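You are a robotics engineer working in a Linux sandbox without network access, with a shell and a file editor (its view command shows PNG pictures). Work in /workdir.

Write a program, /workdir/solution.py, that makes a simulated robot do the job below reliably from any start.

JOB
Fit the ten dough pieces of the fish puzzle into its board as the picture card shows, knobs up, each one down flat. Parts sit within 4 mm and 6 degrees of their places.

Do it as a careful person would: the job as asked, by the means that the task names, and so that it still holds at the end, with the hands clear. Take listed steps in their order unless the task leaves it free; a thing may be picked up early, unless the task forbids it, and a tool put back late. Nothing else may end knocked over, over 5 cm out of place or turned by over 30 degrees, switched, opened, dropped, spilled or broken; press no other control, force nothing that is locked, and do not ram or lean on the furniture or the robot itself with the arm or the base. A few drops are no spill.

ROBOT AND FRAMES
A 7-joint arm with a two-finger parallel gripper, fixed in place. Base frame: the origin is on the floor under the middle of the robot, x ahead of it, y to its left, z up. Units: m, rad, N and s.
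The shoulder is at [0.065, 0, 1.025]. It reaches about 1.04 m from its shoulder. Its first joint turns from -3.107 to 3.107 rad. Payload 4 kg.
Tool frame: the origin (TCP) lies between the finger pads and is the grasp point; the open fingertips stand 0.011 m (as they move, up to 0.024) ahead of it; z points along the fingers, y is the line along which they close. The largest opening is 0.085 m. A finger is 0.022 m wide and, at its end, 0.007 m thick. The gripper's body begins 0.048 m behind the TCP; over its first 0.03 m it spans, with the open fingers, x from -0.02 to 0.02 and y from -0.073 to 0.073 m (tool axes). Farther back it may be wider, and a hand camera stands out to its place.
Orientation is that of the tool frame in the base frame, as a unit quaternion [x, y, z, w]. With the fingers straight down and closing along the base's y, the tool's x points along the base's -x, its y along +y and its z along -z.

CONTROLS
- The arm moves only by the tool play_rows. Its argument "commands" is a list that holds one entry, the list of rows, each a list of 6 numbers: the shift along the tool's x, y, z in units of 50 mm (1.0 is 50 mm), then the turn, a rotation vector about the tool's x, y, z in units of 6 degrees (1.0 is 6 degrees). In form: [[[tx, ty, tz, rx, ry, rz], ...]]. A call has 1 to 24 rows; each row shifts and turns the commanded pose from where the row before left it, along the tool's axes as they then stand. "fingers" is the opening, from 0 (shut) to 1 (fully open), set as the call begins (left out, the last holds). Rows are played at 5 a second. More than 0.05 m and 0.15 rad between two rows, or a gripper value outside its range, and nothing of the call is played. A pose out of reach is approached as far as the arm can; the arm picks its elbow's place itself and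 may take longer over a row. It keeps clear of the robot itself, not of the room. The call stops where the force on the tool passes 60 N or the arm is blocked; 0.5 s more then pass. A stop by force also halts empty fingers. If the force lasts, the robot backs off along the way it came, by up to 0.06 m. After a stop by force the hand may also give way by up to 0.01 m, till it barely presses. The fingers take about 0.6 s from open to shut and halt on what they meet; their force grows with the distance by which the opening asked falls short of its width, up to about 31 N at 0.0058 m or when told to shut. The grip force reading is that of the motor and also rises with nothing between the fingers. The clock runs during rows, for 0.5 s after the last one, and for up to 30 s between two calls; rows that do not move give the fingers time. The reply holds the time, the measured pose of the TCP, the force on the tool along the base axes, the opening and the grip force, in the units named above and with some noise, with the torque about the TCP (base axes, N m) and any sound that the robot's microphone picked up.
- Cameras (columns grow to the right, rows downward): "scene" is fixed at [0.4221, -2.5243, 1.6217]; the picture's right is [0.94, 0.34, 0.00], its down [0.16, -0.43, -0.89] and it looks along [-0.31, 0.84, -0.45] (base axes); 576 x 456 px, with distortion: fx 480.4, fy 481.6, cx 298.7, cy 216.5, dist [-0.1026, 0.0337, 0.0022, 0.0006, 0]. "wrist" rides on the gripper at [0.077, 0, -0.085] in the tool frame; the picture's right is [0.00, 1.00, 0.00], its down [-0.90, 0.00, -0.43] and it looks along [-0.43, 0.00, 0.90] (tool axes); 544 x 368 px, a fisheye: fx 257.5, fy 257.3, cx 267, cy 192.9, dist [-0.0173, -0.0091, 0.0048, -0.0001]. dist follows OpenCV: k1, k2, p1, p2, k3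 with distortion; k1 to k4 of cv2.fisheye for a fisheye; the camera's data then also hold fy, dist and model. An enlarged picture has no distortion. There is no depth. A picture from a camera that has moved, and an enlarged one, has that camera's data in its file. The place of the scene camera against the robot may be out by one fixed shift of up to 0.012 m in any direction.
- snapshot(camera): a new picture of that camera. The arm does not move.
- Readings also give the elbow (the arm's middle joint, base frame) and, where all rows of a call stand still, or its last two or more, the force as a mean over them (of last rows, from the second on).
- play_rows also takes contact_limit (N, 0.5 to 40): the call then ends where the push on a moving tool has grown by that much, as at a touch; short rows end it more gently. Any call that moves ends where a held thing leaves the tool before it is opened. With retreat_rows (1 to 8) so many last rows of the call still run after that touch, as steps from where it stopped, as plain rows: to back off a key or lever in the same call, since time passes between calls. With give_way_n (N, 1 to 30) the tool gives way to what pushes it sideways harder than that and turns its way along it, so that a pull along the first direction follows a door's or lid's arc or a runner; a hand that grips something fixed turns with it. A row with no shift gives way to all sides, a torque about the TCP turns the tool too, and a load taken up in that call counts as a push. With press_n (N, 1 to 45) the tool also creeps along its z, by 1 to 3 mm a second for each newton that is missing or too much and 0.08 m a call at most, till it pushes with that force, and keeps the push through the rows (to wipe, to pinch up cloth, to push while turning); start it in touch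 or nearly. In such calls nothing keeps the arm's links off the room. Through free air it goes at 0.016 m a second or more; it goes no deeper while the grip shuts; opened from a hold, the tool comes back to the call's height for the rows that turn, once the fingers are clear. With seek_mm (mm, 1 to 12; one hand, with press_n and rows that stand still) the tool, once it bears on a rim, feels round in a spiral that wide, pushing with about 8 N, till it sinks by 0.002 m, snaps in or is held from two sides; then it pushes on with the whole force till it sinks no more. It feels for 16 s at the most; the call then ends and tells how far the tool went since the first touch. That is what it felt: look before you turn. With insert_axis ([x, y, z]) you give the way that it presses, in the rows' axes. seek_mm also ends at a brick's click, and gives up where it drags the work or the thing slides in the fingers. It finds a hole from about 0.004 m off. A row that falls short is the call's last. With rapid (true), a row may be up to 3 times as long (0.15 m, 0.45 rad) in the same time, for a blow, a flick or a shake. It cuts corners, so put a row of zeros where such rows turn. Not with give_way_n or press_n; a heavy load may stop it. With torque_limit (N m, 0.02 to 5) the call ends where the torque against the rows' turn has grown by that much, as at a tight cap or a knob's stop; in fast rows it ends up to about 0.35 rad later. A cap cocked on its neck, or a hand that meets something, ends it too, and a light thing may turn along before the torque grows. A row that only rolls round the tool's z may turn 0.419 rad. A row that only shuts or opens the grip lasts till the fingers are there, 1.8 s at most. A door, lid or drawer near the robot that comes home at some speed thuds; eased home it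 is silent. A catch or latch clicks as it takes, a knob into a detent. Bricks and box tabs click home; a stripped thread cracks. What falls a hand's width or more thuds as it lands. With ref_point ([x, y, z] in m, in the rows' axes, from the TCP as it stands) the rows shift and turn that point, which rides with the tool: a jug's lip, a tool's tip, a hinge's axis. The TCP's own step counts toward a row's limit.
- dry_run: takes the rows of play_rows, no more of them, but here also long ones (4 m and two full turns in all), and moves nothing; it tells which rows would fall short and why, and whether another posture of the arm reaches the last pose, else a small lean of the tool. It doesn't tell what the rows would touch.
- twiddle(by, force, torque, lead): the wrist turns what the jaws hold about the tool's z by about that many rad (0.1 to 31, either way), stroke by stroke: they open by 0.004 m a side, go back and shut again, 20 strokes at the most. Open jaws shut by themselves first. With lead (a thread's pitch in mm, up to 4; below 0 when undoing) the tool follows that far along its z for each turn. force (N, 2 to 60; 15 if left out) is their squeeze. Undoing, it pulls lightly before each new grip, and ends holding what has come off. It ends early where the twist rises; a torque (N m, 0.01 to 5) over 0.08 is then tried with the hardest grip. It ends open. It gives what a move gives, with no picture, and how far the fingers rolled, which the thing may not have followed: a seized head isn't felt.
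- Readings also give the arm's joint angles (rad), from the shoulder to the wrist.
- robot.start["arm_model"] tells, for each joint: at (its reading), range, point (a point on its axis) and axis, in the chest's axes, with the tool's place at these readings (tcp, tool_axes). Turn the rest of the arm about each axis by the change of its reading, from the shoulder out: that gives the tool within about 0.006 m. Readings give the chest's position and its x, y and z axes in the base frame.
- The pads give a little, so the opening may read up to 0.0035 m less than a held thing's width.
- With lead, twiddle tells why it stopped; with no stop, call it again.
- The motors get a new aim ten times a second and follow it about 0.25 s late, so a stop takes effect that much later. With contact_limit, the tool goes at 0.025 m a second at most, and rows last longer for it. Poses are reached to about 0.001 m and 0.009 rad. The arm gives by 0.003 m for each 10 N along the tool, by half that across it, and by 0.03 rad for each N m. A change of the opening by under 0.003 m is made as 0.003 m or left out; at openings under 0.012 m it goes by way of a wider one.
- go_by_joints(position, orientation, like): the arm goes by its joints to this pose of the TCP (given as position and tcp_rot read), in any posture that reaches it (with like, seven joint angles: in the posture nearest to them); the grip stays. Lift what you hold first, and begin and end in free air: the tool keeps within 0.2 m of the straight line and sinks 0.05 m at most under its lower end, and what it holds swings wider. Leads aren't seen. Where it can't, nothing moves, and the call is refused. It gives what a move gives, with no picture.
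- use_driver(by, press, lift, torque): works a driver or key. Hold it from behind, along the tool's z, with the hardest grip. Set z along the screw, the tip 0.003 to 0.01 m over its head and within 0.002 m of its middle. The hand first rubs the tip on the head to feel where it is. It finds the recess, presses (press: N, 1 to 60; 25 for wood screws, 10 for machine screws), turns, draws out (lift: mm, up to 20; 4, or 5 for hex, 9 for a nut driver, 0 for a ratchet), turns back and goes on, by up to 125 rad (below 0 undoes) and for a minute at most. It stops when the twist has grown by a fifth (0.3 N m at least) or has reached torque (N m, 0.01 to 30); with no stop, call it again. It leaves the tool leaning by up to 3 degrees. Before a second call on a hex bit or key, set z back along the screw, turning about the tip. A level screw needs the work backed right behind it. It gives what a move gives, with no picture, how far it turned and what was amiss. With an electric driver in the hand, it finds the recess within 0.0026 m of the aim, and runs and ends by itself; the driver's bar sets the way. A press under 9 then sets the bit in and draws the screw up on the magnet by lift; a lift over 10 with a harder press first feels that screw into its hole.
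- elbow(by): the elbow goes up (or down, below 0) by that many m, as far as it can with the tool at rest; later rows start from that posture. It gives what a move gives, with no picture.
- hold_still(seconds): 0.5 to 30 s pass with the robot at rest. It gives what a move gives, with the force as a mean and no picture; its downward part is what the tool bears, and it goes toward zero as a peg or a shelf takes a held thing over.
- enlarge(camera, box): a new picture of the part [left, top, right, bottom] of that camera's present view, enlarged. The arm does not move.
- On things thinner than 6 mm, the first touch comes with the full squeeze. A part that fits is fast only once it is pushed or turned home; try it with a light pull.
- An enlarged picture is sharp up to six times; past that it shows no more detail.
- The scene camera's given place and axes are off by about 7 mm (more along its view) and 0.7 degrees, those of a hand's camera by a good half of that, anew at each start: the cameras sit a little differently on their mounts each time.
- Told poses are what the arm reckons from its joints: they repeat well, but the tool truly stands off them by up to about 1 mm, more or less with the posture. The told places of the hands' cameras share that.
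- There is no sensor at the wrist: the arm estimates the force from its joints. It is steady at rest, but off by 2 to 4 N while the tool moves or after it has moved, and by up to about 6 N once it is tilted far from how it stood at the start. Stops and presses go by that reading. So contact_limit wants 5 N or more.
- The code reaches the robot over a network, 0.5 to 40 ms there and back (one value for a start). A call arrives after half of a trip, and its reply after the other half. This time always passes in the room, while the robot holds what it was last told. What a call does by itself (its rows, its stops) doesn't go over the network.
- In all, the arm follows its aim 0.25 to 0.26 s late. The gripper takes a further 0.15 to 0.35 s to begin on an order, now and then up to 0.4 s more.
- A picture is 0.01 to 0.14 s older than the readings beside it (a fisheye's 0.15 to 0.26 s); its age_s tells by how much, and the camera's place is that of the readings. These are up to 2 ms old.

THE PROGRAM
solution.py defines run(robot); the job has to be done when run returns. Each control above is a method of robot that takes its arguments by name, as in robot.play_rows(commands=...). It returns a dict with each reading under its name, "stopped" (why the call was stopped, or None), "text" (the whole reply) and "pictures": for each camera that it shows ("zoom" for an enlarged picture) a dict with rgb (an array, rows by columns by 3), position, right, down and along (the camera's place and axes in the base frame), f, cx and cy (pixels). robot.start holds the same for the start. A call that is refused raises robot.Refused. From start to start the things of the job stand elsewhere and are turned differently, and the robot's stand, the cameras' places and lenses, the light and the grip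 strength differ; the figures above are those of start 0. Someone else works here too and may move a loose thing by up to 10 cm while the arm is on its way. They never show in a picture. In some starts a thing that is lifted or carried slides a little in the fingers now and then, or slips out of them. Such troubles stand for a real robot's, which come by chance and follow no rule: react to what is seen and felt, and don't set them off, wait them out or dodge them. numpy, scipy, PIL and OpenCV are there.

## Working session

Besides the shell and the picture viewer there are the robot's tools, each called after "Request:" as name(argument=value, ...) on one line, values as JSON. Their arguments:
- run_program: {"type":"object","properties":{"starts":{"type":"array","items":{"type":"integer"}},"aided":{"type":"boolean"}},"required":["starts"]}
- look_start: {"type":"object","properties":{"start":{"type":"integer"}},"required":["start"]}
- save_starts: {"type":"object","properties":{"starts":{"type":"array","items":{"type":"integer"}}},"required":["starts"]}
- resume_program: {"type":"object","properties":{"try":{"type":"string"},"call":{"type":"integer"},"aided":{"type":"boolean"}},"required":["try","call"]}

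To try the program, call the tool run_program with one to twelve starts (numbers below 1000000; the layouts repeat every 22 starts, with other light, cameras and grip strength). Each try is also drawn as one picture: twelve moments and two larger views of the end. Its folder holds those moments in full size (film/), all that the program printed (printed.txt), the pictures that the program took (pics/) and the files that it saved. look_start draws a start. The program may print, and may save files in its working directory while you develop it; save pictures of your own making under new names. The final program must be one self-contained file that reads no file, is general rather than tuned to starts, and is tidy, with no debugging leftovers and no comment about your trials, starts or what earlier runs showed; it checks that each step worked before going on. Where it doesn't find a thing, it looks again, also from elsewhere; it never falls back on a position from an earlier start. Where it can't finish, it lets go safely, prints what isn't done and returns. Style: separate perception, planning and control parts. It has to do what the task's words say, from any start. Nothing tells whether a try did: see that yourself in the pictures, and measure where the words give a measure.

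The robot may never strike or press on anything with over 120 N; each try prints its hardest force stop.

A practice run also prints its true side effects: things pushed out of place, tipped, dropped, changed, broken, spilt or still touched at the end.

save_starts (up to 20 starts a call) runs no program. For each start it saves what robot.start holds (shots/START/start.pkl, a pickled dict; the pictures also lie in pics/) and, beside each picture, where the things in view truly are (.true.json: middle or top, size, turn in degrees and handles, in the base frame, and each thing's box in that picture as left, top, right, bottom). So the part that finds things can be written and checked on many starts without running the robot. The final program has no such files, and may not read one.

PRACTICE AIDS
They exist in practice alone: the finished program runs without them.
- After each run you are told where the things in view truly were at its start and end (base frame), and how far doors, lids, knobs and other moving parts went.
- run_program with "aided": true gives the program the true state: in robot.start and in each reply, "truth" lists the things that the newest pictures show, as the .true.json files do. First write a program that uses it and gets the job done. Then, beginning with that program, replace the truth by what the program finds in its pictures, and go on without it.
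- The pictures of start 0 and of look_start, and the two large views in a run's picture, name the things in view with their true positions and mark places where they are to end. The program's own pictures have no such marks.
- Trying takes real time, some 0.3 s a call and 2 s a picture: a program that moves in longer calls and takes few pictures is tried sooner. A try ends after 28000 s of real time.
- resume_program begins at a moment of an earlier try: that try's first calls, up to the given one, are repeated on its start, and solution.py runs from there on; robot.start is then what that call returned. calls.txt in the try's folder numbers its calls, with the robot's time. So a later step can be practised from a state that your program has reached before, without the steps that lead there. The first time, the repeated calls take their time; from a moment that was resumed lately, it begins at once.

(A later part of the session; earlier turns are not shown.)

```bash
cd /workdir; cat src/a_model.py src/c_planning.py
```

```text
"""Fit the ten knobbed dough pieces of the fish puzzle into its board.

The file has four parts: the model of the puzzle and the hand, perception
(wrist camera only), planning, and control.  Units are m, rad and N.
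"""
from collections import namedtuple
from contextlib import suppress
from heapq import heappop, heappush

import cv2
import numpy as np
from scipy.ndimage import gaussian_filter1d
from scipy.optimize import least_squares
from scipy.spatial.transform import Rotation

# ======================================================================
# Model
# ======================================================================

MM = 0.001
DEG = np.pi / 180
UP = np.array([0.0, 0.0, 1.0])

# Corners of the cutting pattern in the board's frame (mm, head toward -x).
NODES = dict(
    nose=(-126, -2), h1=(-108, 28), h2=(-72, 50), m1=(-62, 0), h3=(-72, -48), h4=(-108, -27),
    t1=(-22, 60), c1=(-14, 8), b1=(-22, -58), t2=(36, 50), c2=(26, -4), b2=(36, -46),
    t3=(74, 22), b3=(74, -20), c3=(74, 2), tm=(112, -2), tt=(126, 58), tb=(120, -64),
    f1=(2, 94), f2=(48, 80), g1=(2, -90), g2=(26, -88))
FISH = "h4 h3 b1 g1 g2 b2 b3 tb tm tt t3 t2 f2 f1 t1 h2 h1 nose"
# The picture on the card: name, colour and corners of each piece.
PATTERN = (
    ("head", "yellow", "nose h4 h3 m1 h2 h1"),
    ("upper front", "red", "m1 c1 t1 h2"),
    ("lower front", "blue", "h3 b1 c1 m1"),
    ("upper middle", "orange", "c1 c2 t2 t1"),
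    ("lower middle", "pink", "b1 b2 c2 c1"),
    ("rear", "green", "b2 b3 t3 t2 c2"),
    ("upper tail", "purple", "c3 tm tt t3"),
    ("lower tail", "orange", "b3 tb tm c3"),
    ("top fin", "blue", "t1 t2 f2 f1"),
    ("belly fin", "red", "b1 g1 g2 b2"))

TABLE_HEIGHT = 0.73          # nominal; measured during the camera calibration
BOARD_HALF = (0.150, 0.115)
BOARD_TOP = 16.7 * MM
RECESS_FLOOR = 7.8 * MM
PIECE_TOP = 12.5 * MM
KNOB_MIDDLE = 28 * MM
KNOB_TOP = 34 * MM
KNOB_RADIUS = 7 * MM
GRIP_SQUASH = 0.14           # by this share the dough gets narrower between the fingers
CARD_HALF_WIDTH, CARD_HEIGHT, CARD_LEAN = 0.17, 0.26, 26 * DEG

FINGERTIP = 24 * MM          # ahead of the TCP when nearly shut
FINGER_HALF_WIDTH = 11 * MM
# Spheres (x, y, z, radius) in the tool frame that enclose the hand and the wrist.
HAND = np.array([
    (0, 0.045, -0.06, 0.026), (0, -0.045, -0.06, 0.026), (0, 0, -0.10, 0.047),
    (0, 0, -0.16, 0.047), (0, 0, -0.22, 0.047), (0, 0, -0.31, 0.065), (0.08, 0, -0.10, 0.03),
    (0.045, 0.02, -0.16, 0.035), (0.045, -0.02, -0.16, 0.035), (-0.035, 0, -0.12, 0.03)])


class Setback(Exception):
    """A step did not work; the job recovers and tries again."""


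class Refusal(Setback):
    """The robot would not make a move."""


def wrap(angle):
    return (angle + np.pi) % (2 * np.pi) - np.pi


def unit(vectors):
    return vectors / (np.linalg.norm(vectors, axis=-1, keepdims=True) + 1e-12)


def frame(position=(0, 0, 0), axes=np.eye(3)):
    """A pose as a 4 x 4 matrix."""
    pose = np.eye(4)
    pose[:3, :3], pose[:3, 3] = axes, position
    return pose


def turn(vector):
    return Rotation.from_rotvec(vector).as_matrix()


def flat(x, y, z, yaw):
    """The pose of a thing that lies level."""
    return frame((x, y, z), turn(yaw * UP))


def carry_points(pose, points):
    return points @ pose[:3, :3].T + pose[:3, 3]


def nudged(pose, step):
    """The pose shifted by step[:3] and turned about its own origin by step[3:6], in base axes."""
    return frame(pose[:3, 3] + step[:3], turn(step[3:6]) @ pose[:3, :3])


def difference(pose, other):
    """The step that takes `other` to `pose`."""
    return np.r_[pose[:3, 3] - other[:3, 3],
                 Rotation.from_matrix(pose[:3, :3] @ other[:3, :3].T).as_rotvec()]


def yaw_of(pose):
    return np.arctan2(pose[1, 0] - pose[0, 1], pose[0, 0] + pose[1, 1])


def lean_of(pose):
    return np.arccos(np.clip(pose[2, 2], -1, 1))


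def tipped(pose):
    """Whether a piece leans too far to be taken by its knob."""
    return lean_of(pose) > 40 * DEG


def knob_of(pose):
    return carry_points(pose, KNOB_MIDDLE * UP)


def tool_pose(readings):
    return frame(readings["position"], Rotation.from_quat(readings["tcp_rot"]).as_matrix())


def hand_axes(tool):
    """Level axes that go with a tool pose: away from the camera, along the closing line, and up."""
    closing = unit(tool[:3, 1] * (1, 1, 0))
    return np.c_[np.cross(closing, UP), closing, UP]


def squash(direction, share):
    """The change of shape of a piece that is made narrower along one of its level directions."""
    direction = unit(np.r_[direction[:2], 0, 0])
    return -share * np.outer(direction, direction)


def at_height(outline, z):
    return np.c_[outline, np.broadcast_to(z, len(outline))]


def carry_outline(pose, outline):
    return outline @ pose[:2, :2].T + pose[:2, 3]


def depth_in(outline, points):
    """How far points lie inside a polygon; negative outside."""
    polygon = np.float32(outline / MM)
    return np.array([cv2.pointPolygonTest(polygon, (x / MM, y / MM), True) for x, y in points]) * MM


def edge_normals(outline):
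    along = unit(np.roll(outline, -1, 0) - outline)
    return np.c_[along[:, 1], -along[:, 0]]


def grown(outline, by):
    """A counter-clockwise polygon with all its edges moved outward."""
    after = edge_normals(outline)
    before = np.roll(after, 1, 0)
    return outline + by * (before + after) / (1 + (before * after).sum(1, keepdims=True))


def hull(*outlines):
    corners = np.float32(np.concatenate(outlines) / MM)
    return cv2.approxPolyDP(cv2.convexHull(corners), 0.05, True)[:, 0] * MM


def centroid(outline):
    following = np.roll(outline, -1, 0)
    cross = outline[:, 0] * following[:, 1] - outline[:, 1] * following[:, 0]
    return ((outline + following) * cross[:, None]).sum(0) / (3 * cross.sum())


def pattern_outline(corners):
    return np.array([NODES[name] for name in corners.split()]) * MM


def rectangle(half):
    return np.array([(-1, -1), (1, -1), (1, 1), (-1, 1)]) * np.array(half)


def rim_samples(outline, margin, spacing):
    """Points along the straight parts of a polygon, and the outward normal at each."""
    points, normals = [], []
    for start, end, normal in zip(outline, np.roll(outline, -1, 0), edge_normals(outline)):
        length = np.linalg.norm(end - start)
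        share = np.linspace(margin, length - margin, int((length - 2 * margin) / spacing) + 1) / length
        points.append(start + share[:, None] * (end - start))
        normals.append(np.tile(normal, (len(share), 1)))
    return np.concatenate(points), np.concatenate(normals)


class Rim(namedtuple("Rim", "upper lower normals")):
    """Points along a solid's upper and lower edge, and the outward normal at each."""

    def silhouette(self, eye):
        """The points that the eye sees farthest out, with their normals and tangents."""
        slope = ((eye - self.upper) * self.normals).sum(1) / (eye[2] - self.upper[:, 2])
        drop = self.lower - self.upper
        side_seen = (drop * self.normals).sum(1) > slope * drop[:, 2]
        return np.where(side_seen[:, None], self.lower, self.upper), self.normals, np.cross(UP, self.normals)


class Ball(namedtuple("Ball", "centre radius")):
    """The head of a knob."""

    def silhouette(self, eye):
        """Like a rim's, without the part where the stem shows."""
        sight = unit(eye - self.centre)
        first = unit(np.cross(sight, (1, 0, 0)))
        angles = np.arange(0, 360, 9)[:, None] * DEG
        normals = np.cos(angles) * first + np.sin(angles) * np.cross(sight, first)
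        normals = normals[normals[:, 2] > -0.06]
        return self.centre + self.radius * normals, normals, np.cross(sight, normals)


def rim_of(outline, upper, lower, margin, spacing, side=1):
    """The rim along an outline; `upper` and `lower` are (offset, height) in mm; side -1 is a hole."""
    points, normals = rim_samples(outline, margin * MM, spacing * MM)
    edges = [at_height(points + offset * MM * normals, z * MM) for offset, z in (upper, lower)]
    return Rim(*edges, side * at_height(normals, 0))


class Piece:
    """One piece.  Its origin lies on its underside, below the knob."""

    def __init__(self, name, colour, corners):
        self.name, self.colour = f"{colour} {name}", colour
        outline = grown(pattern_outline(corners), -0.7 * MM)
        middle = centroid(outline)
        self.outline = outline - middle
        self.place = flat(*middle, RECESS_FLOOR, 0)
        self.radius = np.linalg.norm(self.outline, axis=1).max()
        self.corners = np.r_[at_height(self.outline, 0), at_height(self.outline, PIECE_TOP)]
        self.rim = rim_of(self.outline, (-0.05, 12.0), (-0.05, 1.3), 3.5, 1.2)

    def lies_flat(self, pose, height):
        """Whether all corners are down at a height, and none rests on the board or on another piece."""
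        corners = carry_points(pose, at_height(self.outline, 0))[:, 2] - height
        return abs(corners).max() < 4.5 * MM

    def offset(self, pose):
        """How far a pose in the board's frame is from the piece's place: distance and angle."""
        step = difference(pose, self.place)
        return np.linalg.norm(step[:2]), abs(step[5])


PIECES = [Piece(*entry) for entry in PATTERN]
KNOB = Ball((KNOB_MIDDLE + 1.4 * MM) * UP, KNOB_RADIUS)
RECESS = grown(pattern_outline(FISH), 0.7 * MM)
BOARD_RIM = Rim(*map(np.concatenate, zip(
    rim_of(RECESS, (0, 16.2), (-0.7, 7.9), 4, 2, side=-1),
    rim_of(rectangle(BOARD_HALF), (-0.15, 16.7), (0, 0), 20, 4))))



# ======================================================================
# Planning
# ======================================================================

TRAVEL_RISE = 43 * MM    # of the grip point over the tallest piece, empty or with a piece
SPOT_HEIGHT = 35 * MM    # over a knob, for the last look at it
HOVER = 15.5 * MM        # of a piece over its seat, just clear of its neighbours


class Stance(namedtuple("Stance", "point yaw tilt bank", defaults=[0.0])):
    """A hand pose, given by the point where a held knob's middle is.

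    The camera sits on the side opposite to `yaw`.  A positive `tilt` about the
    closing axis points the fingers toward the camera's side and leaves the pads upright.
    `bank` is the slope of the closing axis.
    """

    def pose(self):
        ahead = np.array([np.cos(self.yaw), np.sin(self.yaw), 0])
        axes = turn(self.bank * ahead) @ np.c_[-ahead, np.cross(UP, ahead), -UP] @ turn([0, self.tilt, 0])
        # The lowest corner of the fingertips stays a fixed way under the knob's middle.
        across = -4 * MM * np.clip(self.tilt / (20 * DEG), -1, 1)
        corner = (FINGER_HALF_WIDTH - abs(across)) * abs(np.sin(self.tilt))
        depth = (9.5 * MM - corner) / np.cos(self.tilt)
        return frame(self.point - axes @ [across, 0, FINGERTIP - depth], axes)

    def at(self, point):
        return self._replace(point=np.array(point, float))

    def raised(self, by):
        return self.at(self.point + by * UP)

    def backed(self, by):
        return self.at(self.point - by * self.pose()[:3, 2])

    def level(self, z):
        return self.at([*self.point[:2], z])

    def toward(self, other, share):
        return Stance(*(a + share * (b - a) for a, b in zip(self, other)))

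    def gap(self, other):
        """How far another stance is: distance and angle."""
        return np.linalg.norm(other.point - self.point), np.linalg.norm(np.subtract(other[1:], self[1:]))

    def bringing(self, local, target):
        """The stance turned the same way that has a point of the tool frame at a target."""
        return self.at(self.point + target - carry_points(self.pose(), local))

    def moving(self, hold, goal):
        """The nearest stance that has a held piece at a level pose."""
        held = self.pose() @ hold.pose
        up = held[:3, 2] @ hand_axes(self.pose())
        tilt = self.tilt - np.arctan2(up[0], up[2])
        turned = Stance(self.point, self.yaw + wrap(yaw_of(goal) - yaw_of(held)), tilt)
        return turned.bringing(hold.pose[:3, 3], goal[:3, 3])


def best_seat(piece, shape, scene):
    """The pose in the board's frame that leaves a held piece the most room on all sides."""
    own = hull(piece.outline, carry_outline(shape, piece.outline))
    samples = np.concatenate([rim_samples(outline, 2 * MM, 4 * MM)[0] for outline in
                              (piece.outline, carry_outline(shape, piece.outline))])
    samples = samples[depth_in(own, samples) < 1.5 * MM]
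    others = [carry_outline(scene.seated[other] @ scene.shapes[other] if other in scene.seated else other.place,
                            other.outline) for other in PIECES if other is not piece]

    def pose_at(x):
        return nudged(piece.place, np.array([x[0], x[1], 0, 0, 0, x[2] / piece.radius]) * MM)

    def crowding(x):
        points = carry_outline(pose_at(x), samples)
        room = np.min([depth_in(RECESS, points)] + [-depth_in(other, points) for other in others], 0)
        return np.r_[np.exp(-room / MM), 0.2 * x]

    def slopes(x):
        return np.array([crowding(x + 0.01 * axis) - crowding(x - 0.01 * axis) for axis in np.eye(3)]).T / 0.02

    return pose_at(least_squares(crowding, np.zeros(3), slopes, bounds=(-1.5, 1.5), xtol=0.01, max_nfev=10).x)


def bulge(piece, shape, direction):
    """How far a piece of some shape stands out of its own outline when it is squashed along a direction."""
    squashed = carry_outline(shape + squash(direction, GRIP_SQUASH), piece.outline)
    return max(-depth_in(piece.outline, rim_samples(squashed, 2 * MM, 0.1 * piece.radius)[0]).min(), 0)


# One carry: its cost, the stances at both ends, and the pose on the table it ends at (None: the seat).
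Carry = namedtuple("Carry", "cost start end stopover")


class Planner:
    """Chooses hand poses and ways that the arm reaches, clear of the room and the card."""

    TILTS = np.array([-10, 0, 8, 16, 24, 32, 40, 48, 55]) * DEG
    YAWS = np.arange(0, 360, 10) * DEG
    SEAT_TILT = 33 * DEG     # beyond it the fingers would meet the neighbours' knobs
    BANK = 38 * DEG          # beyond it the knuckles would

    def __init__(self, start, scene, camera_in_tool):
        model = start["arm_model"]
        points = np.array(model["point"])
        self.shoulder = points[1] + start["chest position"]
        self.upper_arm = np.linalg.norm(points[3] - points[1])
        self.forearm = np.linalg.norm(points[5] - points[3])
        self.hand = np.linalg.norm(model["tcp"] - points[5])
        self.scene = scene
        self.eye = camera_in_tool[:3, 3]

    # ---- the arm's reach ----

    def azimuth(self, point):
        return np.arctan2(*(point - self.shoulder)[1::-1])

    def radius(self, point):
        return np.linalg.norm((point - self.shoulder)[:2])

    def around(self, azimuth, radius, z):
        return np.r_[self.shoulder[:2] + radius * np.array([np.cos(azimuth), np.sin(azimuth)]), z]

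    def unwound(self, point, yaw):
        """The same direction, counted so that the last joint stays inside its range."""
< truncated lines 386-397 >
...d)
        return Stance(np.zeros(3), yaw, tilt, np.arcsin(pose[2, 1])).bringing(np.zeros(3), pose[:3, 3])

    def raised_elbow(self, pose):
        """The wrist and the highest place of the elbow for a tool pose."""
        wrist = pose[:3, 3] - self.hand * pose[:3, 2]
        span = np.linalg.norm(wrist - self.shoulder)
        along = (wrist - self.shoulder) / span
        foot = (span ** 2 + self.upper_arm ** 2 - self.forearm ** 2) / (2 * span)
        rise = np.sqrt(max(self.upper_arm ** 2 - foot ** 2, 0))
        return wrist, self.shoulder + foot * along + rise * unit(UP - along[2] * along)

    def card_room(self, points):
        """How far points are from the card and the space behind it."""
        if self.scene.card is None:
            return np.ones(len(points))
        x, y, z = carry_points(np.linalg.inv(self.scene.card), points).T
        before = z * np.sin(CARD_LEAN) - y * np.cos(CARD_LEAN)
        return np.max([abs(x) - CARD_HALF_WIDTH, z - CARD_HEIGHT, before], 0)

    def clearance(self, pose):
        """The least room between the hand and the card or what may stand beside and behind the table."""
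        centres, table = carry_points(pose, HAND[:, :3]), self.scene.table
        room = self.card_room(centres)
        if table is not None:
            x, y, _ = carry_points(np.linalg.inv(table.pose), centres).T
            room = np.minimum(room, np.minimum(table.half[0] - abs(x), table.half[1] - y) + 15 * MM)
        return (room - HAND[:, 3]).min()

    def strain(self, stance):
        """How awkward a stance is; infinite where it is out of reach or too near to something."""
        pose = stance.pose()
        wrist, elbow = self.raised_elbow(pose)
        spare = self.upper_arm + self.forearm - np.linalg.norm(wrist - self.shoulder)
        if not 0.014 < spare < 0.44:
            return np.inf
        forearm, fingers = unit(wrist - elbow), pose[:3, 2]
        bend = np.arccos(forearm @ fingers)
        hinge = unit(np.cross(fingers, forearm))
        roll = np.arctan2(-np.cross(hinge, pose[:3, 1]) @ fingers, hinge @ pose[:3, 1])
        plain_roll = np.pi + stance.yaw - self.azimuth(wrist)
        roll = abs(plain_roll + wrap(roll - plain_roll))
        room = self.clearance(pose)
        if roll > 2.75 or not 0.25 < bend < 1.9 or room < 0:
            return np.inf
        excess = np.array([(0.06 - spare) / 0.03, (roll - 2.0) / 0.5, (bend - 1.6) / 0.3,
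                           (0.65 - bend) / 0.15, (0.04 - room) / 0.02])
        return (np.maximum(excess, 0) ** 2).sum()

    # ---- ways ----

    def home(self):
        """A stance high over the table, and joint angles near to the arm's usual posture there."""
        azimuth = self.azimuth(self.scene.table.pose[:3, 3]) if self.scene.table else 0.0
        return self.facing(self.around(azimuth, 0.45, TABLE_HEIGHT + 0.32)), (azimuth, 0.5, 0, 1.3, 0, 1.4, 0)

    def hubs(self, start, end):
        """Stances by way of which the hand may go from one stance to another."""
        middle = (start.point + end.point) / 2
        centre = middle if self.scene.table is None else self.scene.table.pose[:3, 3]
        height = max(start.point[2], end.point[2]) + 0.025
        points = [np.r_[stance.point[:2], height] for stance in (start, end)]
        points += [self.around(self.azimuth(near), radius, height)
                   for near in (centre, middle) for radius in (0.42, 0.56, 0.72)]
        yaws = [start.yaw, end.yaw] + [self.facing(centre, turned * DEG).yaw for turned in (-70, 70)]
        tilts = [start.tilt, start.tilt - 16 * DEG] if self.scene.hold else [start.tilt, end.tilt, 0.0]
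        hubs = [Stance(point, yaw, tilt) for point in points for yaw in yaws for tilt in tilts]
        return [hub for hub in hubs if np.isfinite(self.strain(hub))]

    def route(self, start, end):
        """Waypoints from one stance to another along which the arm and a held piece have room."""
        allowed = max([cost for cost in map(self.strain, (start, end)) if np.isfinite(cost)], default=0)
        tightest = min(self.clearance(start.pose()), self.clearance(end.pose()), 0.02)
        needed = min(*self.card_room(np.array([start.point, end.point])), 0.07 if self.scene.hold else 0.04)

        def length(first, second):
            return np.dot((3, 0.2), first.gap(second))

        def toll(first, second):
            shares = np.linspace(0, 1, int(length(first, second) / 0.08) + 4)[1:-1]
            stances = [first.toward(second, share) for share in shares]
            worst = min(max(map(self.strain, stances)) - allowed, 30)
            short = max(tightest - min(self.clearance(stance.pose()) for stance in stances),
                        needed - self.card_room(np.array([stance.point for stance in stances])).min())
            return max(worst, 0) + 2000 * max(short - 2 * MM, 0)

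        # A best-first search; a leg's toll is worked out only once its turn has come.
        stops = [start, end, *self.hubs(start, end)]
        queue, reached = [(0.0, 0.0, True, [0])], set()
        while True:
            rank, cost, tolled, way = heappop(queue)
            if way[-1] in reached:
                continue
            here = stops[way[-1]]
            if not tolled:
                extra = toll(stops[way[-2]], here)
                heappush(queue, (rank + extra, cost + extra, True, way))
            elif here is end:
                if cost > 6: print("   ROUTE cost", round(cost, 1), len(way) - 1)  #D
                return [stops[number] for number in way[1:]]
            else:
                reached.add(way[-1])
                for number, stop in enumerate(stops):
                    further = cost + length(here, stop) + 0.4
                    heappush(queue, (further + length(stop, end), further, False, way + [number]))

    # ---- looking ----

    def eased(self, stance):
        """The stance, or one nearer to the robot if it is awkward."""
        inward = -unit((stance.point - self.shoulder) * (1, 1, 0))
        return min((stance.at(stance.point + by * inward) for by in np.arange(0, 0.2, 0.01)),
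                   key=lambda trial: self.strain(trial) + 30 * np.linalg.norm(trial.point - stance.point))

    def overviews(self, centre):
        """Stances from which the whole table is seen, the most useful ones first."""
        places = ((0, 0.52, 0.37, 0, 23), (-20, 0.5, 0.27, 0, 23), (0, 0.45, 0.32, 0, 0), (15, 0.5, 0.27, 0, 23),
                  (0, 0.42, 0.22, 90, 10), (0, 0.42, 0.22, -90, 10), (0, 0.65, 0.36, 0, 35))
        return [self.eased(self.facing(self.around(self.azimuth(centre) + aside * DEG, radius, TABLE_HEIGHT + rise),
                                       turned * DEG, tilt * DEG))
                for aside, radius, rise, turned, tilt in places]

    def calibration_stances(self):
        """Stances over the board that differ in turn, tilt and height."""
        ways = ((0, 24, 0.16), (-90, 0, 0.14), (-90, 24, 0.2), (0, 0, 0.12), (90, 0, 0.2), (90, 24, 0.14))
        for turned, tilt, rise in ways:
            yield self.eased(self.facing(self.scene.board[:3, 3] + rise * UP, turned * DEG, tilt * DEG))

    def lookout(self, point, distance, like, slant=0.0, aside=0.0):
        """A stance whose camera sees a point past the fingers, at a slant from above.

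        If it can be, it is turned by `aside`, either way, from another stance.
        """
        sight = self.eye + distance * np.array([-np.sin(12 * DEG), 0, np.cos(12 * DEG)])
        wanted = 12 * DEG + slant
        trials = [Stance(point, self.unwound(point, like.yaw + by), tilt).bringing(sight, point)
                  for by in np.arange(0, 360, 20) * DEG for tilt in wanted + np.array([0, -10, 10, 20, 35]) * DEG]
        return min(trials, key=lambda trial: self.strain(trial) + ((trial.tilt - wanted) / (8 * DEG)) ** 2
                   + (0.5 + aside) * (abs(trial.yaw - like.yaw) - aside) ** 2)

    # ---- carrying ----

    def grip_costs(self, pose, yaws):
        """The cost of working at a piece's pose for each yaw (rows) and tilt (columns)."""
        point = knob_of(pose)
        costs = np.array([[self.strain(Stance(point, self.unwound(point, yaw), tilt))
                           for tilt in self.TILTS] for yaw in yaws])
        sideways = pose[1, 2] * np.cos(yaws) - pose[0, 2] * np.sin(yaws)
        return costs + ((self.TILTS - 18 * DEG) / (25 * DEG)) ** 2 + (sideways[:, None] / (5 * DEG)) ** 2

    def transfer(self, source, goal, costs, stopover=None):
        """The best carry from one pose to another, given the costs of the grips at the first."""
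        start, end = knob_of(source), knob_of(goal)
        turned = self.YAWS + yaw_of(goal) - yaw_of(source)
        turning = self.unwound(end, turned) - self.unwound(start, self.YAWS)
        costs = costs + self.grip_costs(goal, turned) + 0.1 * turning[:, None] ** 2
        row, column = np.unravel_index(costs.argmin(), costs.shape)
        return Carry(costs[row, column], Stance(start, self.unwound(start, self.YAWS[row]), self.TILTS[column]),
                     Stance(end, self.unwound(end, turned[row]), self.TILTS[column]), stopover)

    def closing_lines(self, pose):
        """The line along which the fingers close for each yaw, in the frame of a piece at a pose."""
        yaws = self.YAWS - yaw_of(pose)
        return np.c_[-np.sin(yaws), np.cos(yaws), np.zeros(len(yaws))]

    def pick_costs(self, piece, source):
        """Like the grip costs; a grip that would deepen a dent costs more."""
        widths = np.array([self.scene.width(piece, line) for line in self.closing_lines(source)])
        return self.grip_costs(source, self.YAWS) + (widths.max() - widths[:, None]) / 0.08

    def seating(self, piece, source, shunned=()):
        """The best carry of a piece into its seat.  Closing lines that are `shunned` cost more."""
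        lines = self.closing_lines(source)
        bulges = np.array([bulge(piece, self.scene.shapes[piece], line) for line in lines])
        extra = (bulges ** 2 - bulges.min() ** 2) / (0.6 * MM) ** 2
        extra += sum(1.5 * (abs(lines @ line) > 0.95) for line in shunned)
        costs = self.pick_costs(piece, source) + extra[:, None]
        costs[:, self.TILTS > self.SEAT_TILT] = np.inf
        return self.transfer(source, self.scene.board @ piece.place, costs)

    def free_spot(self, piece, near):
        """A bare place on the table, easy to reach and near a point, where a piece can be laid down."""
        scene = self.scene
        x, y = np.meshgrid(*(np.arange(-half, half, 0.02) + 0.1 for half in scene.table.half))
        local = np.c_[x.ravel(), y.ravel()]
        spots = at_height(carry_outline(scene.table.pose, local), scene.height)
        rooms = [(scene.table.half - abs(local)).min(1) - 0.02, self.card_room(spots) - 0.02,
                 [scene.board_gap(spot) for spot in spots]]
        rooms += [np.linalg.norm(spots - pose[:3, 3], axis=1) - other.radius
                  for other, pose in scene.loose.items() if other is not piece]
        short = np.maximum(piece.radius + 0.02 - np.min(rooms, 0), 0)
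        awkward = np.array([self.radius(spot) - 0.5 for spot in spots])
        costs = (short / 0.005) ** 2 + (awkward / 0.06) ** 2 + 4 * np.linalg.norm(spots - near, axis=1)
        return spots[costs.argmin()]

    def laying_down(self, piece, source):
        """The best carry of a piece to a free spot, from which it is then easy to seat."""
        spot = self.free_spot(piece, source[:3, 3])
        costs = self.pick_costs(piece, source)
        options = []
        for yaw in np.arange(0, 360, 60) * DEG:
            goal = flat(*spot, yaw_of(self.scene.board) + yaw)
            carry = self.transfer(source, goal, costs, goal)
            if np.isfinite(carry.cost):
                options.append(carry._replace(cost=carry.cost + min(self.seating(piece, goal).cost, 50)))
        return min(options, key=lambda carry: carry.cost, default=None)

    def setting_down(self, stance):
        """A stance near the present one and a pose on the table for the piece that is held."""
        spot = self.free_spot(self.scene.hold.piece, stance.point)
        goals = [flat(*spot, yaw) for yaw in self.YAWS]
        ends = [stance.moving(self.scene.hold, goal) for goal in goals]
        ends = [end._replace(yaw=self.unwound(spot, end.yaw)) for end in ends]
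        return min(zip(ends, goals), key=lambda pair: self.strain(pair[0]) + 0.3 * (pair[0].yaw - stance.yaw) ** 2)

    def edge_grip(self, piece, source):
        """The best carry of a tipped piece: it starts with a grip on both faces, at the raised edge."""
        outline = carry_outline(self.scene.shapes[piece], piece.outline)
        normals = edge_normals(outline)
        options = []
        for closing in (source[:3, 2], -source[:3, 2]):
            yaw = self.unwound(source[:3, 3], np.arctan2(-closing[0], closing[1]))
            bank = np.arcsin(closing[2])
            for tilt in self.TILTS:
                outward = unit(-Stance(source[:3, 3], yaw, tilt, bank).pose()[:3, 2] @ source[:3, :2])
                edge = 1 / (normals @ outward / (normals * outline).sum(1)).max()
                point = carry_points(source, np.r_[max(edge - 3 * MM, 19 * MM) * outward, PIECE_TOP / 2])
                stance = Stance(point, yaw, tilt, np.clip(bank, -self.BANK, self.BANK))
                options.append(Carry(self.strain(stance) + (tilt / (15 * DEG)) ** 2, stance, None, source))
        return min(options, key=lambda carry: carry.cost)

    def tipping_back(self, stance):
        """A stance near the present one that stands a piece held by its faces on the table, leaning knob up."""
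        piece, pose, shape = self.scene.hold
        spot = self.free_spot(piece, stance.point)
        ends = [Stance(spot, self.unwound(spot, yaw), stance.tilt, np.sign(pose[1, 2]) * self.BANK)
                .bringing(pose[:3, 3], spot) for yaw in self.YAWS]
        lowest = carry_points(ends[0].pose() @ pose @ shape, piece.corners)[:, 2].min()
        return min((end.raised(self.scene.height + MM - lowest) for end in ends),
                   key=lambda end: self.strain(end) + 0.3 * (end.yaw - stance.yaw) ** 2)

    def carry(self, piece, shunned):
        """The next carry of a loose piece: straight into its seat if that is easy, else by way of the table."""
        source = self.scene.loose[piece]
        if tipped(source):
            carry = self.edge_grip(piece, source)
            return carry if np.isfinite(carry.cost) else None
        options = [self.seating(piece, source, shunned)] if self.scene.on_table(piece) else []
        if not options or options[0].cost > 9:
            detour = self.laying_down(piece, source)
            options += [detour._replace(cost=detour.cost + 5)] if detour else []
        best = min(options, key=lambda carry: carry.cost, default=None)
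        return best if best and np.isfinite(best.cost) else None
```

```bash
cd /workdir; cat src/d_control.py
```

```text
# ======================================================================
# Control
# ======================================================================

FULL_OPENING = 85 * MM
OPEN = 28 * MM           # around a knob
RELEASE = 23 * MM        # among the other knobs
PINCH = 10.8 * MM        # on a knob; adjusted from grip to grip
CREEP_TIME = 3.0         # s; so long the dough gives between the fingers
LEAST_GRIP = 1.0         # N; below it nothing is held
SAFE_GRIP = 2.0          # N; enough for a carry
GOOD_GRIP = 4.0          # N; firm, and still less than dents the dough


class Arm:
    """Moves the hand from stance to stance and works the fingers."""

    def __init__(self, robot, planner):
        self.robot, self.planner = robot, planner
        self.readings = robot.start
        self.stance = planner.stance_of(self.pose())

    def pose(self):
        return tool_pose(self.readings)

    def opening(self):
        return self.readings["grip_width"]

    def grips(self):
        return self.readings["grip_force"] > LEAST_GRIP and 4 * MM < self.opening() < 17 * MM

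    def command(self, control, **arguments):
        try:
            self.readings = control(**arguments)
        except self.robot.Refused as refusal:
            self.abandon(Refusal(f"the robot refused a move ({refusal})"))
        if self.readings["stopped"]:
            print("   STOP", self.readings["grip_width"], self.readings["grip_force"], self.readings["force"], self.readings["position"])  #D
            self.abandon(Setback(f"a move was cut short ({self.readings['stopped']})"))

    def abandon(self, setback):
        self.stance = self.planner.stance_of(self.pose())
        raise setback

    def play(self, rows, **options):
        for first in range(0, len(rows), 24):
            self.command(self.robot.play_rows, commands=[np.array(rows[first:first + 24], float).tolist()], **options)

    def swing(self, pose, posture):
        self.command(self.robot.go_by_joints, position=pose[:3, 3].tolist(), like=list(posture),
                     orientation=Rotation.from_matrix(pose[:3, :3]).as_quat().tolist())

    def rest(self, seconds=0.4, **options):
        self.play(np.zeros((round(5 * seconds), 6)), **options)

    def fingers(self, opening):
        self.rest(0.2, fingers=float(opening / FULL_OPENING))

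    def follow(self, way, step, angle, **options):
        """Goes through stances in rows of at most `step` and `angle`."""
        poses = [self.pose()]
        for start, end in zip([self.stance] + way, way):
            count = int(max(np.divide(start.gap(end), (step, angle)))) + 1
            poses += [start.toward(end, share).pose() for share in np.arange(1, count + 1) / count]
        changes = [difference(np.linalg.inv(pose) @ following, np.eye(4)) for pose, following in zip(poses, poses[1:])]
        self.play(np.array(changes) / np.repeat([50 * MM, 6 * DEG], 3), **options)
        self.stance = way[-1]
        error = difference(self.pose(), poses[-1])
        if np.linalg.norm(error[:3]) > 12 * MM or np.linalg.norm(error[3:]) > 5 * DEG:
            self.abandon(Setback("the arm fell short of its aim"))

    def settle(self, goal, within=np.inf):
        """Makes a short move and comes to rest; corrects it while it ends farther off than `within`."""
        pose, shift = goal.pose(), np.zeros(3)
        underside = goal.point - KNOB_MIDDLE * UP
        for _ in range(4):
            aim = goal.at(goal.point + shift)
            try:
                self.swing(aim.pose(), self.readings["joint angles"])
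            except Refusal:
                print("   REFUSED settle")  #D
                self.follow([aim], 8 * MM, 2 * DEG)
            self.stance = goal
            self.rest()
            miss = (carry_points(self.pose() @ np.linalg.inv(pose), underside) - underside) * (1, 1, 0)
            if within < 1: print("   settle", np.round(miss * 1e3, 2))  #D
            if np.linalg.norm(miss) < within:
                return
            shift -= 0.6 * miss

    def rise(self, height):
        if self.stance.point[2] < height - MM:
            self.follow([self.stance.level(height)], 12 * MM, 2 * DEG)

    def unfold(self):
        """Brings the arm back into its usual posture, high over the table, if it has left it."""
        joints = self.readings["joint angles"]
        if joints[5] < 0 or abs(joints[2]) > 1.8 or abs(joints[4]) > 2.4:
            print("   UNFOLD", joints)  #D
            home, posture = self.planner.home()
            with suppress(Setback):
                self.follow([self.stance.at(home.point)], 35 * MM, 7 * DEG)
            self.swing(home.pose(), posture)
            self.stance = home

    def travel(self, goal, height, laden):
        """Goes to a stance, keeping at least at a height on the way."""
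        self.rise(height)
        if not laden:
            self.unfold()
        above = goal.level(max(goal.point[2], height))
        way = self.planner.route(self.stance, above) + ([goal] if goal.point[2] < height else [])
        self.follow(way, *((20 * MM, 4.5 * DEG) if laden else (35 * MM, 7 * DEG)))
        sag = self.planner.raised_elbow(self.pose())[1][2] - self.readings["elbow"][2]
        print("   travel", len(way), np.round(difference(self.pose(), goal.pose()) * K, 1), "sag %.3f" % sag, self.readings["joint angles"])  #D
        if sag > 0.035:
            self.command(self.robot.elbow, by=float(sag))
        self.settle(goal)


class Job:
    """The steps of the job, each one checked by the camera."""

    ATTEMPTS = 12    # carries of one piece

    def __init__(self, robot):
        self.scene = Scene()
        self.camera = Camera(robot, lambda: self.arm.opening())
        self.planner = Planner(robot.start, self.scene, self.camera.in_tool)
        self.arm = Arm(robot, self.planner)
        self.attempts = dict.fromkeys(PIECES, 0)
        self.pinch = PINCH
        self.tighter = dict.fromkeys(PIECES, 0.0)
        self.shunned = {piece: [] for piece in PIECES}
        self.last_seen = {}

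    def travel_height(self):
        hold, droop = self.scene.hold, 0
        if hold and tipped(self.held_pose()):
            droop = 2 * hold.piece.radius - KNOB_MIDDLE
        elif hold:
            droop = hold.piece.radius * np.sin(lean_of(self.held_pose()))
        return self.scene.tallest() + TRAVEL_RISE + droop

    def go(self, stance):
        self.arm.travel(stance, self.travel_height(), laden=self.scene.hold is not None)

    def look(self, point, radius):
        return self.camera.close(self.arm.pose(), point, radius)

    def look_down(self, point, distance, radius, slant=0.0, aside=0.0):
        self.go(self.planner.lookout(point, distance, self.arm.stance, slant, aside))
        return self.look(point, radius)

    # ---- finding things ----

    def table_in(self, views):
        return find_table(views, np.r_[views[0].eye[:2], TABLE_HEIGHT], self.planner.shoulder)

    def find_work(self):
        """Finds the table, the card and the board."""
        table = self.table_in([self.camera.view(self.camera.first)])
        self.arm.fingers(OPEN)
        for turned in np.array([0, 90, -90]) * DEG:
            if table is None:
                self.go(self.planner.facing(self.arm.stance.point, turned, 15 * DEG))
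                table = self.table_in([self.camera.wide(rebalance=True)])
        if table is None:
            raise Setback("the table was not found")

        scene, views = self.scene, []
        for stance in self.planner.overviews(table.pose[:3, 3]):
            self.go(stance)
            views.append(self.camera.wide(rebalance=not views))
            scene.table = self.table_in(views) or table
            if scene.card is None:
                scene.card = find_card(views[-1], scene.table)
            if scene.board is None:
                scene.find_board(views[-1])
            if len(views) > 1 and scene.card is not None and scene.board is not None:
                return
        if scene.board is None:
            raise Setback("the board was not found")

    def watch_board(self, view):
        """Updates the board from a view; if it has been moved, finds it again and returns false."""
        if self.scene.track_board(view):
            return True
        wide = self.camera.wide()
        if self.scene.track_board(wide):
            return True
        if not self.scene.find_board(wide):
            if self.scene.hold:
                raise Setback("the board is not where it was")
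            for stance in self.planner.overviews(self.scene.table.pose[:3, 3]):
                self.go(stance)
                if self.scene.find_board(self.camera.wide()):
                    break
        return False

    def calibrate(self):
        """Measures how the camera sits on the hand, from views of the board."""
        scene = self.scene
        for _ in range(4):
            views, fits = [], []
            for stance in self.planner.calibration_stances():
                self.go(stance)
                view = self.look(scene.board[:3, 3], 0.13)
                fit = scene.fit_board(view, scene.board, 10, 6, (14, 8, 4, 2, 1))
                print("   cal", np.round(fit.params * K, 1), round(fit.support, 2), fit.length)  #D
                if fit.support < 0.6 or fit.length < 100:
                    self.watch_board(view)
                    break
                views.append(view)
                fits.append(fit)
            else:
                mount, board, misfit = solve_mount(views, fits)
                print("   mount", np.round(difference(mount, np.eye(4)) * K, 2), np.round(board[:3, 3], 4), round(misfit, 2))  #D
                if misfit < 2.5:
                    self.camera.mount, scene.board, scene.height = mount, board, board[2, 3]
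                    return
                scene.board = fits[-1].pose
        raise Setback("the views of the board do not agree")

    def examine(self, colour, point):
        """Takes a close look at a patch of colour, and from more sides if it doesn't lie flat on the table."""
        scene = self.scene
        above = self.look_down(point, 0.2, 0.11)
        patch = scene.patch_near(above, colour, point)
        if patch is None:
            return
        point = patch.mean(0)
        if scene.board_gap(point) > 0.02 and scene.identify(above, colour, point):
            return
        scene.track_board(above)
        views = [above, self.look_down(point, 0.2, 0.1, slant=25 * DEG)]
        if scene.triangulate(views, colour, point):
            return
        views.append(self.look_down(point, 0.2, 0.1, slant=25 * DEG, aside=110 * DEG))
        if not scene.find_tumbled(views, colour, point):
            scene.strays.append((colour, point))

    def spot(self):
        """Looks for the missing pieces from where the hand is.  Returns the patches of colour that stay unclear."""
        scene, view = self.scene, self.camera.wide()
        unclear = []
        for colour in dict.fromkeys(piece.colour for piece in scene.missing()):
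            for patch in scene.patches(view, colour, scene.table.pose[:3, 3], 0.56, 3 * MM):
                point = patch.mean(0)
                if scene.lacks(colour) and not (
                        scene.board_gap(point) > 0.02 and scene.identify(self.look(point, 0.06), colour, point)):
                    unclear.append((colour, point))
        return unclear

    def search(self):
        """Looks for the missing pieces, first where they were last seen and then all over the table."""
        scene, planner = self.scene, self.planner
        nearby = [planner.lookout(self.last_seen[piece], 0.28, self.arm.stance)
                  for piece in scene.missing() if piece in self.last_seen]
        scene.strays, examined = [], []
        for number, stance in enumerate(nearby + planner.overviews(scene.table.pose[:3, 3])):
            if not scene.missing():
                return
            self.go(stance)
            unclear = self.spot()
            for colour, point in unclear if nearby or number > 1 else []:
                if scene.lacks(colour) and sum(np.linalg.norm(point - other) < 0.03 for other in examined) < 2:
                    examined.append(point)
                    self.examine(colour, point)

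    def inspect(self, piece, pose):
        """Checks from above that a piece lies flat at a pose."""
        self.last_seen[piece] = pose[:3, 3]
        local = np.linalg.inv(self.scene.board) @ pose
        view = self.look_down(pose[:3, 3] + PIECE_TOP * UP, 0.18, 0.09)
        if self.scene.board_gap(pose[:3, 3]) == 0:
            self.watch_board(view)
            pose = self.scene.board @ local
        if not self.scene.confirm(view, piece, pose):
            self.examine(piece.colour, pose[:3, 3] + PIECE_TOP * UP)

    # ---- handling a piece ----

    def squeeze(self, piece):
        """Closes the fingers on a knob, and learns from the force how far to close them next time."""
        width = min(self.scene.width(piece, self.scene.pinched[piece]) + 0.03, 1)
        self.arm.fingers(width * (self.pinch - self.tighter[piece]))
        print("   pinch", round(width * (self.pinch - self.tighter[piece]) * 1e3, 2), self.arm.opening(), self.arm.readings["grip_force"])  #D
        self.arm.rest(CREEP_TIME)
        force = self.arm.readings["grip_force"]
        print("   steady", self.arm.opening(), force)  #D
        if width == 1 and not self.tighter[piece] and LEAST_GRIP < force < 2 * GOOD_GRIP:
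            self.pinch += 0.3 * MM * np.clip(force - GOOD_GRIP, -1.5, 1.5)
        if force < SAFE_GRIP:
            self.tighter[piece] += (1.5 - force / SAFE_GRIP) * MM
            raise Setback("the grip is too weak")

    def pick(self, piece, stance):
        """Pinches a piece's knob, measures how it sits in the fingers, and lifts it."""
        scene, arm = self.scene, self.arm
        point = self.last_seen[piece] = scene.loose[piece][:3, 3]
        self.go(stance.raised(SPOT_HEIGHT))
        arm.fingers(OPEN)
        if not scene.track_loose(self.look(point + PIECE_TOP * UP, 0.07), piece, 3):
            scene.forget(piece)
            raise Setback("it is not where it was")
        pose = scene.loose[piece]
        arm.settle(stance.at(knob_of(pose)), 0.6 * MM)
        scene.pinched[piece] = arm.pose()[:3, 1] @ pose[:3, :3]
        try:
            self.squeeze(piece)
            if not scene.take_hold(self.look(point + PIECE_TOP * UP, 0.065), piece):
                raise Setback("it is not between the fingers")
        except Setback as setback:
            print(f"The {piece.name}: {setback}.")
            self.release()
            self.inspect(piece, pose)
            return False
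        arm.rise(max(self.travel_height(), arm.stance.point[2] + 0.04))
        return True

    def held_pose(self):
        return self.arm.pose() @ self.scene.hold.pose

    def bring(self, goal, rise, within=np.inf):
        """Moves the held piece to a height over a level pose."""
        self.arm.settle(self.arm.stance.moving(self.scene.hold, frame(rise * UP) @ goal), within)

    def release(self):
        self.arm.fingers(RELEASE)
        self.arm.rest()
        self.scene.hold = None
        self.arm.rise(self.travel_height())

    def lay_down(self, stance, goal):
        """Puts the held piece on the table."""
        scene, piece = self.scene, self.scene.hold.piece
        self.go(stance.level(self.travel_height()))
        scene.track_hold(self.look(self.held_pose()[:3, 3], 0.075))
        self.bring(goal, 0.03)
        self.bring(goal, piece.radius * np.sin(lean_of(self.held_pose())) + 0.5 * MM)
        self.release()
        self.inspect(piece, goal)

    def align(self):
        """Brings the held piece just over its seat, and returns the seat."""
        scene, piece = self.scene, self.scene.hold.piece
        for _ in range(7):
            held = self.held_pose()
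            view = self.look((held[:3, 3] + carry_points(scene.board, piece.place[:3, 3])) / 2, 0.095)
            if scene.track_hold(view) is None:
                raise Setback("it is not seen in the fingers")
            if not self.watch_board(view):
                stance = self.arm.stance.moving(scene.hold, scene.board @ piece.place)
                if not np.isfinite(self.planner.strain(stance)):
                    raise Setback("its seat is out of reach with this grip")
                self.go(stance.level(self.travel_height()))
                continue
            scene.track_seated(view)
            seat = scene.board @ best_seat(piece, scene.hold.shape, scene)
            held = self.held_pose()
            slide = np.linalg.norm(knob_of(held) - self.arm.stance.point)
            askew = abs(held[:3, 2] @ hand_axes(view.tool)[:, 1])
            error = difference(held, frame(HOVER * UP) @ seat)
            print("   align", np.round(error * K, 2), "seat", np.round(difference(np.linalg.inv(scene.board) @ seat, piece.place) * K, 2)[[0, 1, 5]], "slide %.1f" % (slide * 1e3), self.arm.readings["grip_force"])  #D
            if slide > 5 * MM or askew > 3 * DEG or lean_of(held) > 12 * DEG:
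                raise Setback("it has slid in the fingers")
            miss = np.linalg.norm(error[:2]) + abs(error[5]) * piece.radius + abs(error[2]) / 4
            if miss > 0.6 * MM:
                self.bring(seat, HOVER, 0.35 * MM)
            if miss < 1.5 * MM:
                return seat
        raise Setback("it does not come to rest over its seat")

    def seat(self, stance):
        """Lowers the held piece into its seat, and lifts it again if it catches on an edge."""
        scene, arm, piece = self.scene, self.arm, self.scene.hold.piece
        self.go(stance.level(self.travel_height()))
        for _ in range(3):
            seat = self.align()
            over = arm.stance
            self.bring(seat, 5.5 * MM)
            moved = scene.track_hold(self.look(seat[:3, 3] + PIECE_TOP * UP, 0.065))
            print("   half down", moved, arm.readings["grip_force"], arm.readings["force"])  #D
            if moved is None or moved < 2 * MM:
                self.bring(seat, 0.3 * MM, 0.35 * MM)
                print("   floor", np.round(difference(self.held_pose(), seat) * K, 2), np.round(difference(np.linalg.inv(scene.board) @ self.held_pose(), piece.place) * K, 2)[[0, 1, 5]], np.round(np.linalg.inv(arm.pose())[:3] @ np.r_[knob_of(self.held_pose()), 1] * 1e3, 2))  #D
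                self.release()
                self.inspect(piece, seat)
                return
            arm.settle(over.raised(8 * MM))
        raise Setback("it catches on an edge")

    def pick_by_faces(self, piece, stance):
        """Pinches the raised edge of a piece that has tipped over."""
        scene, arm = self.scene, self.arm
        pose = scene.loose[piece]
        self.last_seen[piece] = pose[:3, 3]
        arm.fingers(OPEN)
        self.go(stance.backed(SPOT_HEIGHT))
        scene.forget(piece)
        arm.follow([stance], 5 * MM, 2 * DEG, contact_limit=8)
        arm.fingers(self.pinch * PIECE_TOP / (2 * KNOB_RADIUS) - self.tighter[piece])
        print("   edge", np.round(np.array(stance[1:]) / DEG), arm.opening(), arm.readings["grip_force"])  #D
        arm.rest(CREEP_TIME)
        print("   edge steady", arm.opening(), arm.readings["grip_force"])  #D
        if not arm.grips():
            raise Setback("its edge is not between the fingers")
        # The pads turn the piece's faces into line with themselves.
        normal = np.sign(pose[:3, 2] @ arm.pose()[:3, 1]) * arm.pose()[:3, 1]
        lined_up = frame(stance.point, turn(np.cross(pose[:3, 2], normal))) @ frame(-stance.point) @ pose
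        scene.hold = Hold(piece, np.linalg.inv(arm.pose()) @ lined_up, scene.shapes[piece])

    def tip_back(self):
        """Stands a piece that is held by its faces on the table at a slant, and lets it sink down flat."""
        arm, piece = self.arm, self.scene.hold.piece
        stance = self.planner.tipping_back(arm.stance)
        self.go(stance)
        self.last_seen[piece] = np.r_[self.held_pose()[:2, 3], self.scene.height]
        arm.fingers(RELEASE)
        self.scene.hold = None
        arm.follow([stance.backed(SPOT_HEIGHT)], 4 * MM, 2 * DEG)

    def set_aside(self):
        self.arm.rise(self.travel_height())
        if tipped(self.held_pose()):
            self.tip_back()
        else:
            self.lay_down(*self.planner.setting_down(self.arm.stance))

    def set_down_here(self):
        """Lowers the held piece until it rests on what is below."""
        with suppress(Setback):
            self.arm.follow([self.arm.stance.level(self.scene.height + KNOB_MIDDLE)], 4 * MM, 2 * DEG, contact_limit=5)
        self.release()

    def recover(self):
        """After a setback, lays down what is still held and gets the hand clear."""
        scene, arm = self.scene, self.arm
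        for unload in (self.set_aside, self.set_aside, self.set_down_here, self.release):
            try:
                arm.rest()
                if scene.hold:
                    self.last_seen[scene.hold.piece] = np.r_[arm.stance.point[:2], scene.height]
                if scene.hold and arm.grips():
                    unload()
                else:
                    self.release()
                return
            except Setback as setback:
                print(f"While recovering, {setback}.")

    # ---- the whole job ----

    def next_carry(self):
        """The piece to move next and its carry: first what isn't flat on the table, then what is easiest."""
        scene = self.scene
        waiting = [piece for piece in scene.loose if self.attempts[piece] < self.ATTEMPTS]
        in_the_way = [piece for piece in waiting if not scene.on_table(piece)]
        for group in (in_the_way, waiting):
            carries = [(piece, self.planner.carry(piece, self.shunned[piece])) for piece in group]
            carries = [(piece, carry) for piece, carry in carries
                       if carry and (carry.stopover is not None or not scene.blocked(piece))]
            if carries:
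                return min(carries, key=lambda entry: entry[1].cost - 2 * scene.loose[entry[0]][2, 3] / PIECE_TOP)
        return None, None

    def move(self, piece, carry):
        if tipped(self.scene.loose[piece]):
            self.pick_by_faces(piece, carry.start)
            self.set_aside()
        elif self.pick(piece, carry.start):
            if carry.stopover is None:
                self.shunned[piece].append(self.scene.pinched[piece])
                self.seat(carry.end)
            else:
                self.lay_down(carry.end, carry.stopover)

    def fit_pieces(self):
        """Carries pieces until all that can be found are seated."""
        while True:
            self.search()
            piece, carry = self.next_carry()
            if piece is None:
                return
            self.attempts[piece] += 1
            print("CARRY", piece.name, round(carry.cost, 1), round(carry.start.tilt / DEG), carry.stopover is not None, "t", self.arm.readings["t"])  #D
            try:
                self.move(piece, carry)
            except Setback as setback:
                print(f"The {piece.name}: {setback}.")
                self.recover()

    def check_board(self):
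        """Looks at the whole board once more, and leaves the hand high over it."""
        scene = self.scene
        for _ in range(2):
            centre = scene.board[:3, 3]
            self.go(self.planner.lookout(centre, 0.27, self.planner.facing(centre)))
            if self.watch_board(self.look(centre, 0.15)):
                break
        poses = {piece: scene.board @ pose for piece, pose in scene.seated.items()}
        unsure = [piece for piece, pose in poses.items()
                  if not scene.confirm(self.look(pose[:3, 3] + PIECE_TOP * UP, 0.06), piece, pose)]
        for piece in unsure:
            self.inspect(piece, poses[piece])

    def run(self):
        calibrated = False
        for _ in range(4):
            try:
                if not calibrated:
                    self.find_work()
                    self.calibrate()
                    calibrated = True
                self.fit_pieces()
                self.check_board()
                if len(self.scene.seated) == len(PIECES):
                    break
            except Setback as setback:
                print(f"Setback: {setback}.")
                self.recover()
        left = [piece.name for piece in PIECES if piece not in self.scene.seated]
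        print(f"Not in place: {', '.join(left)}." if left else "All ten pieces are down flat in their places.")


def run(robot):
    Job(robot).run()
```

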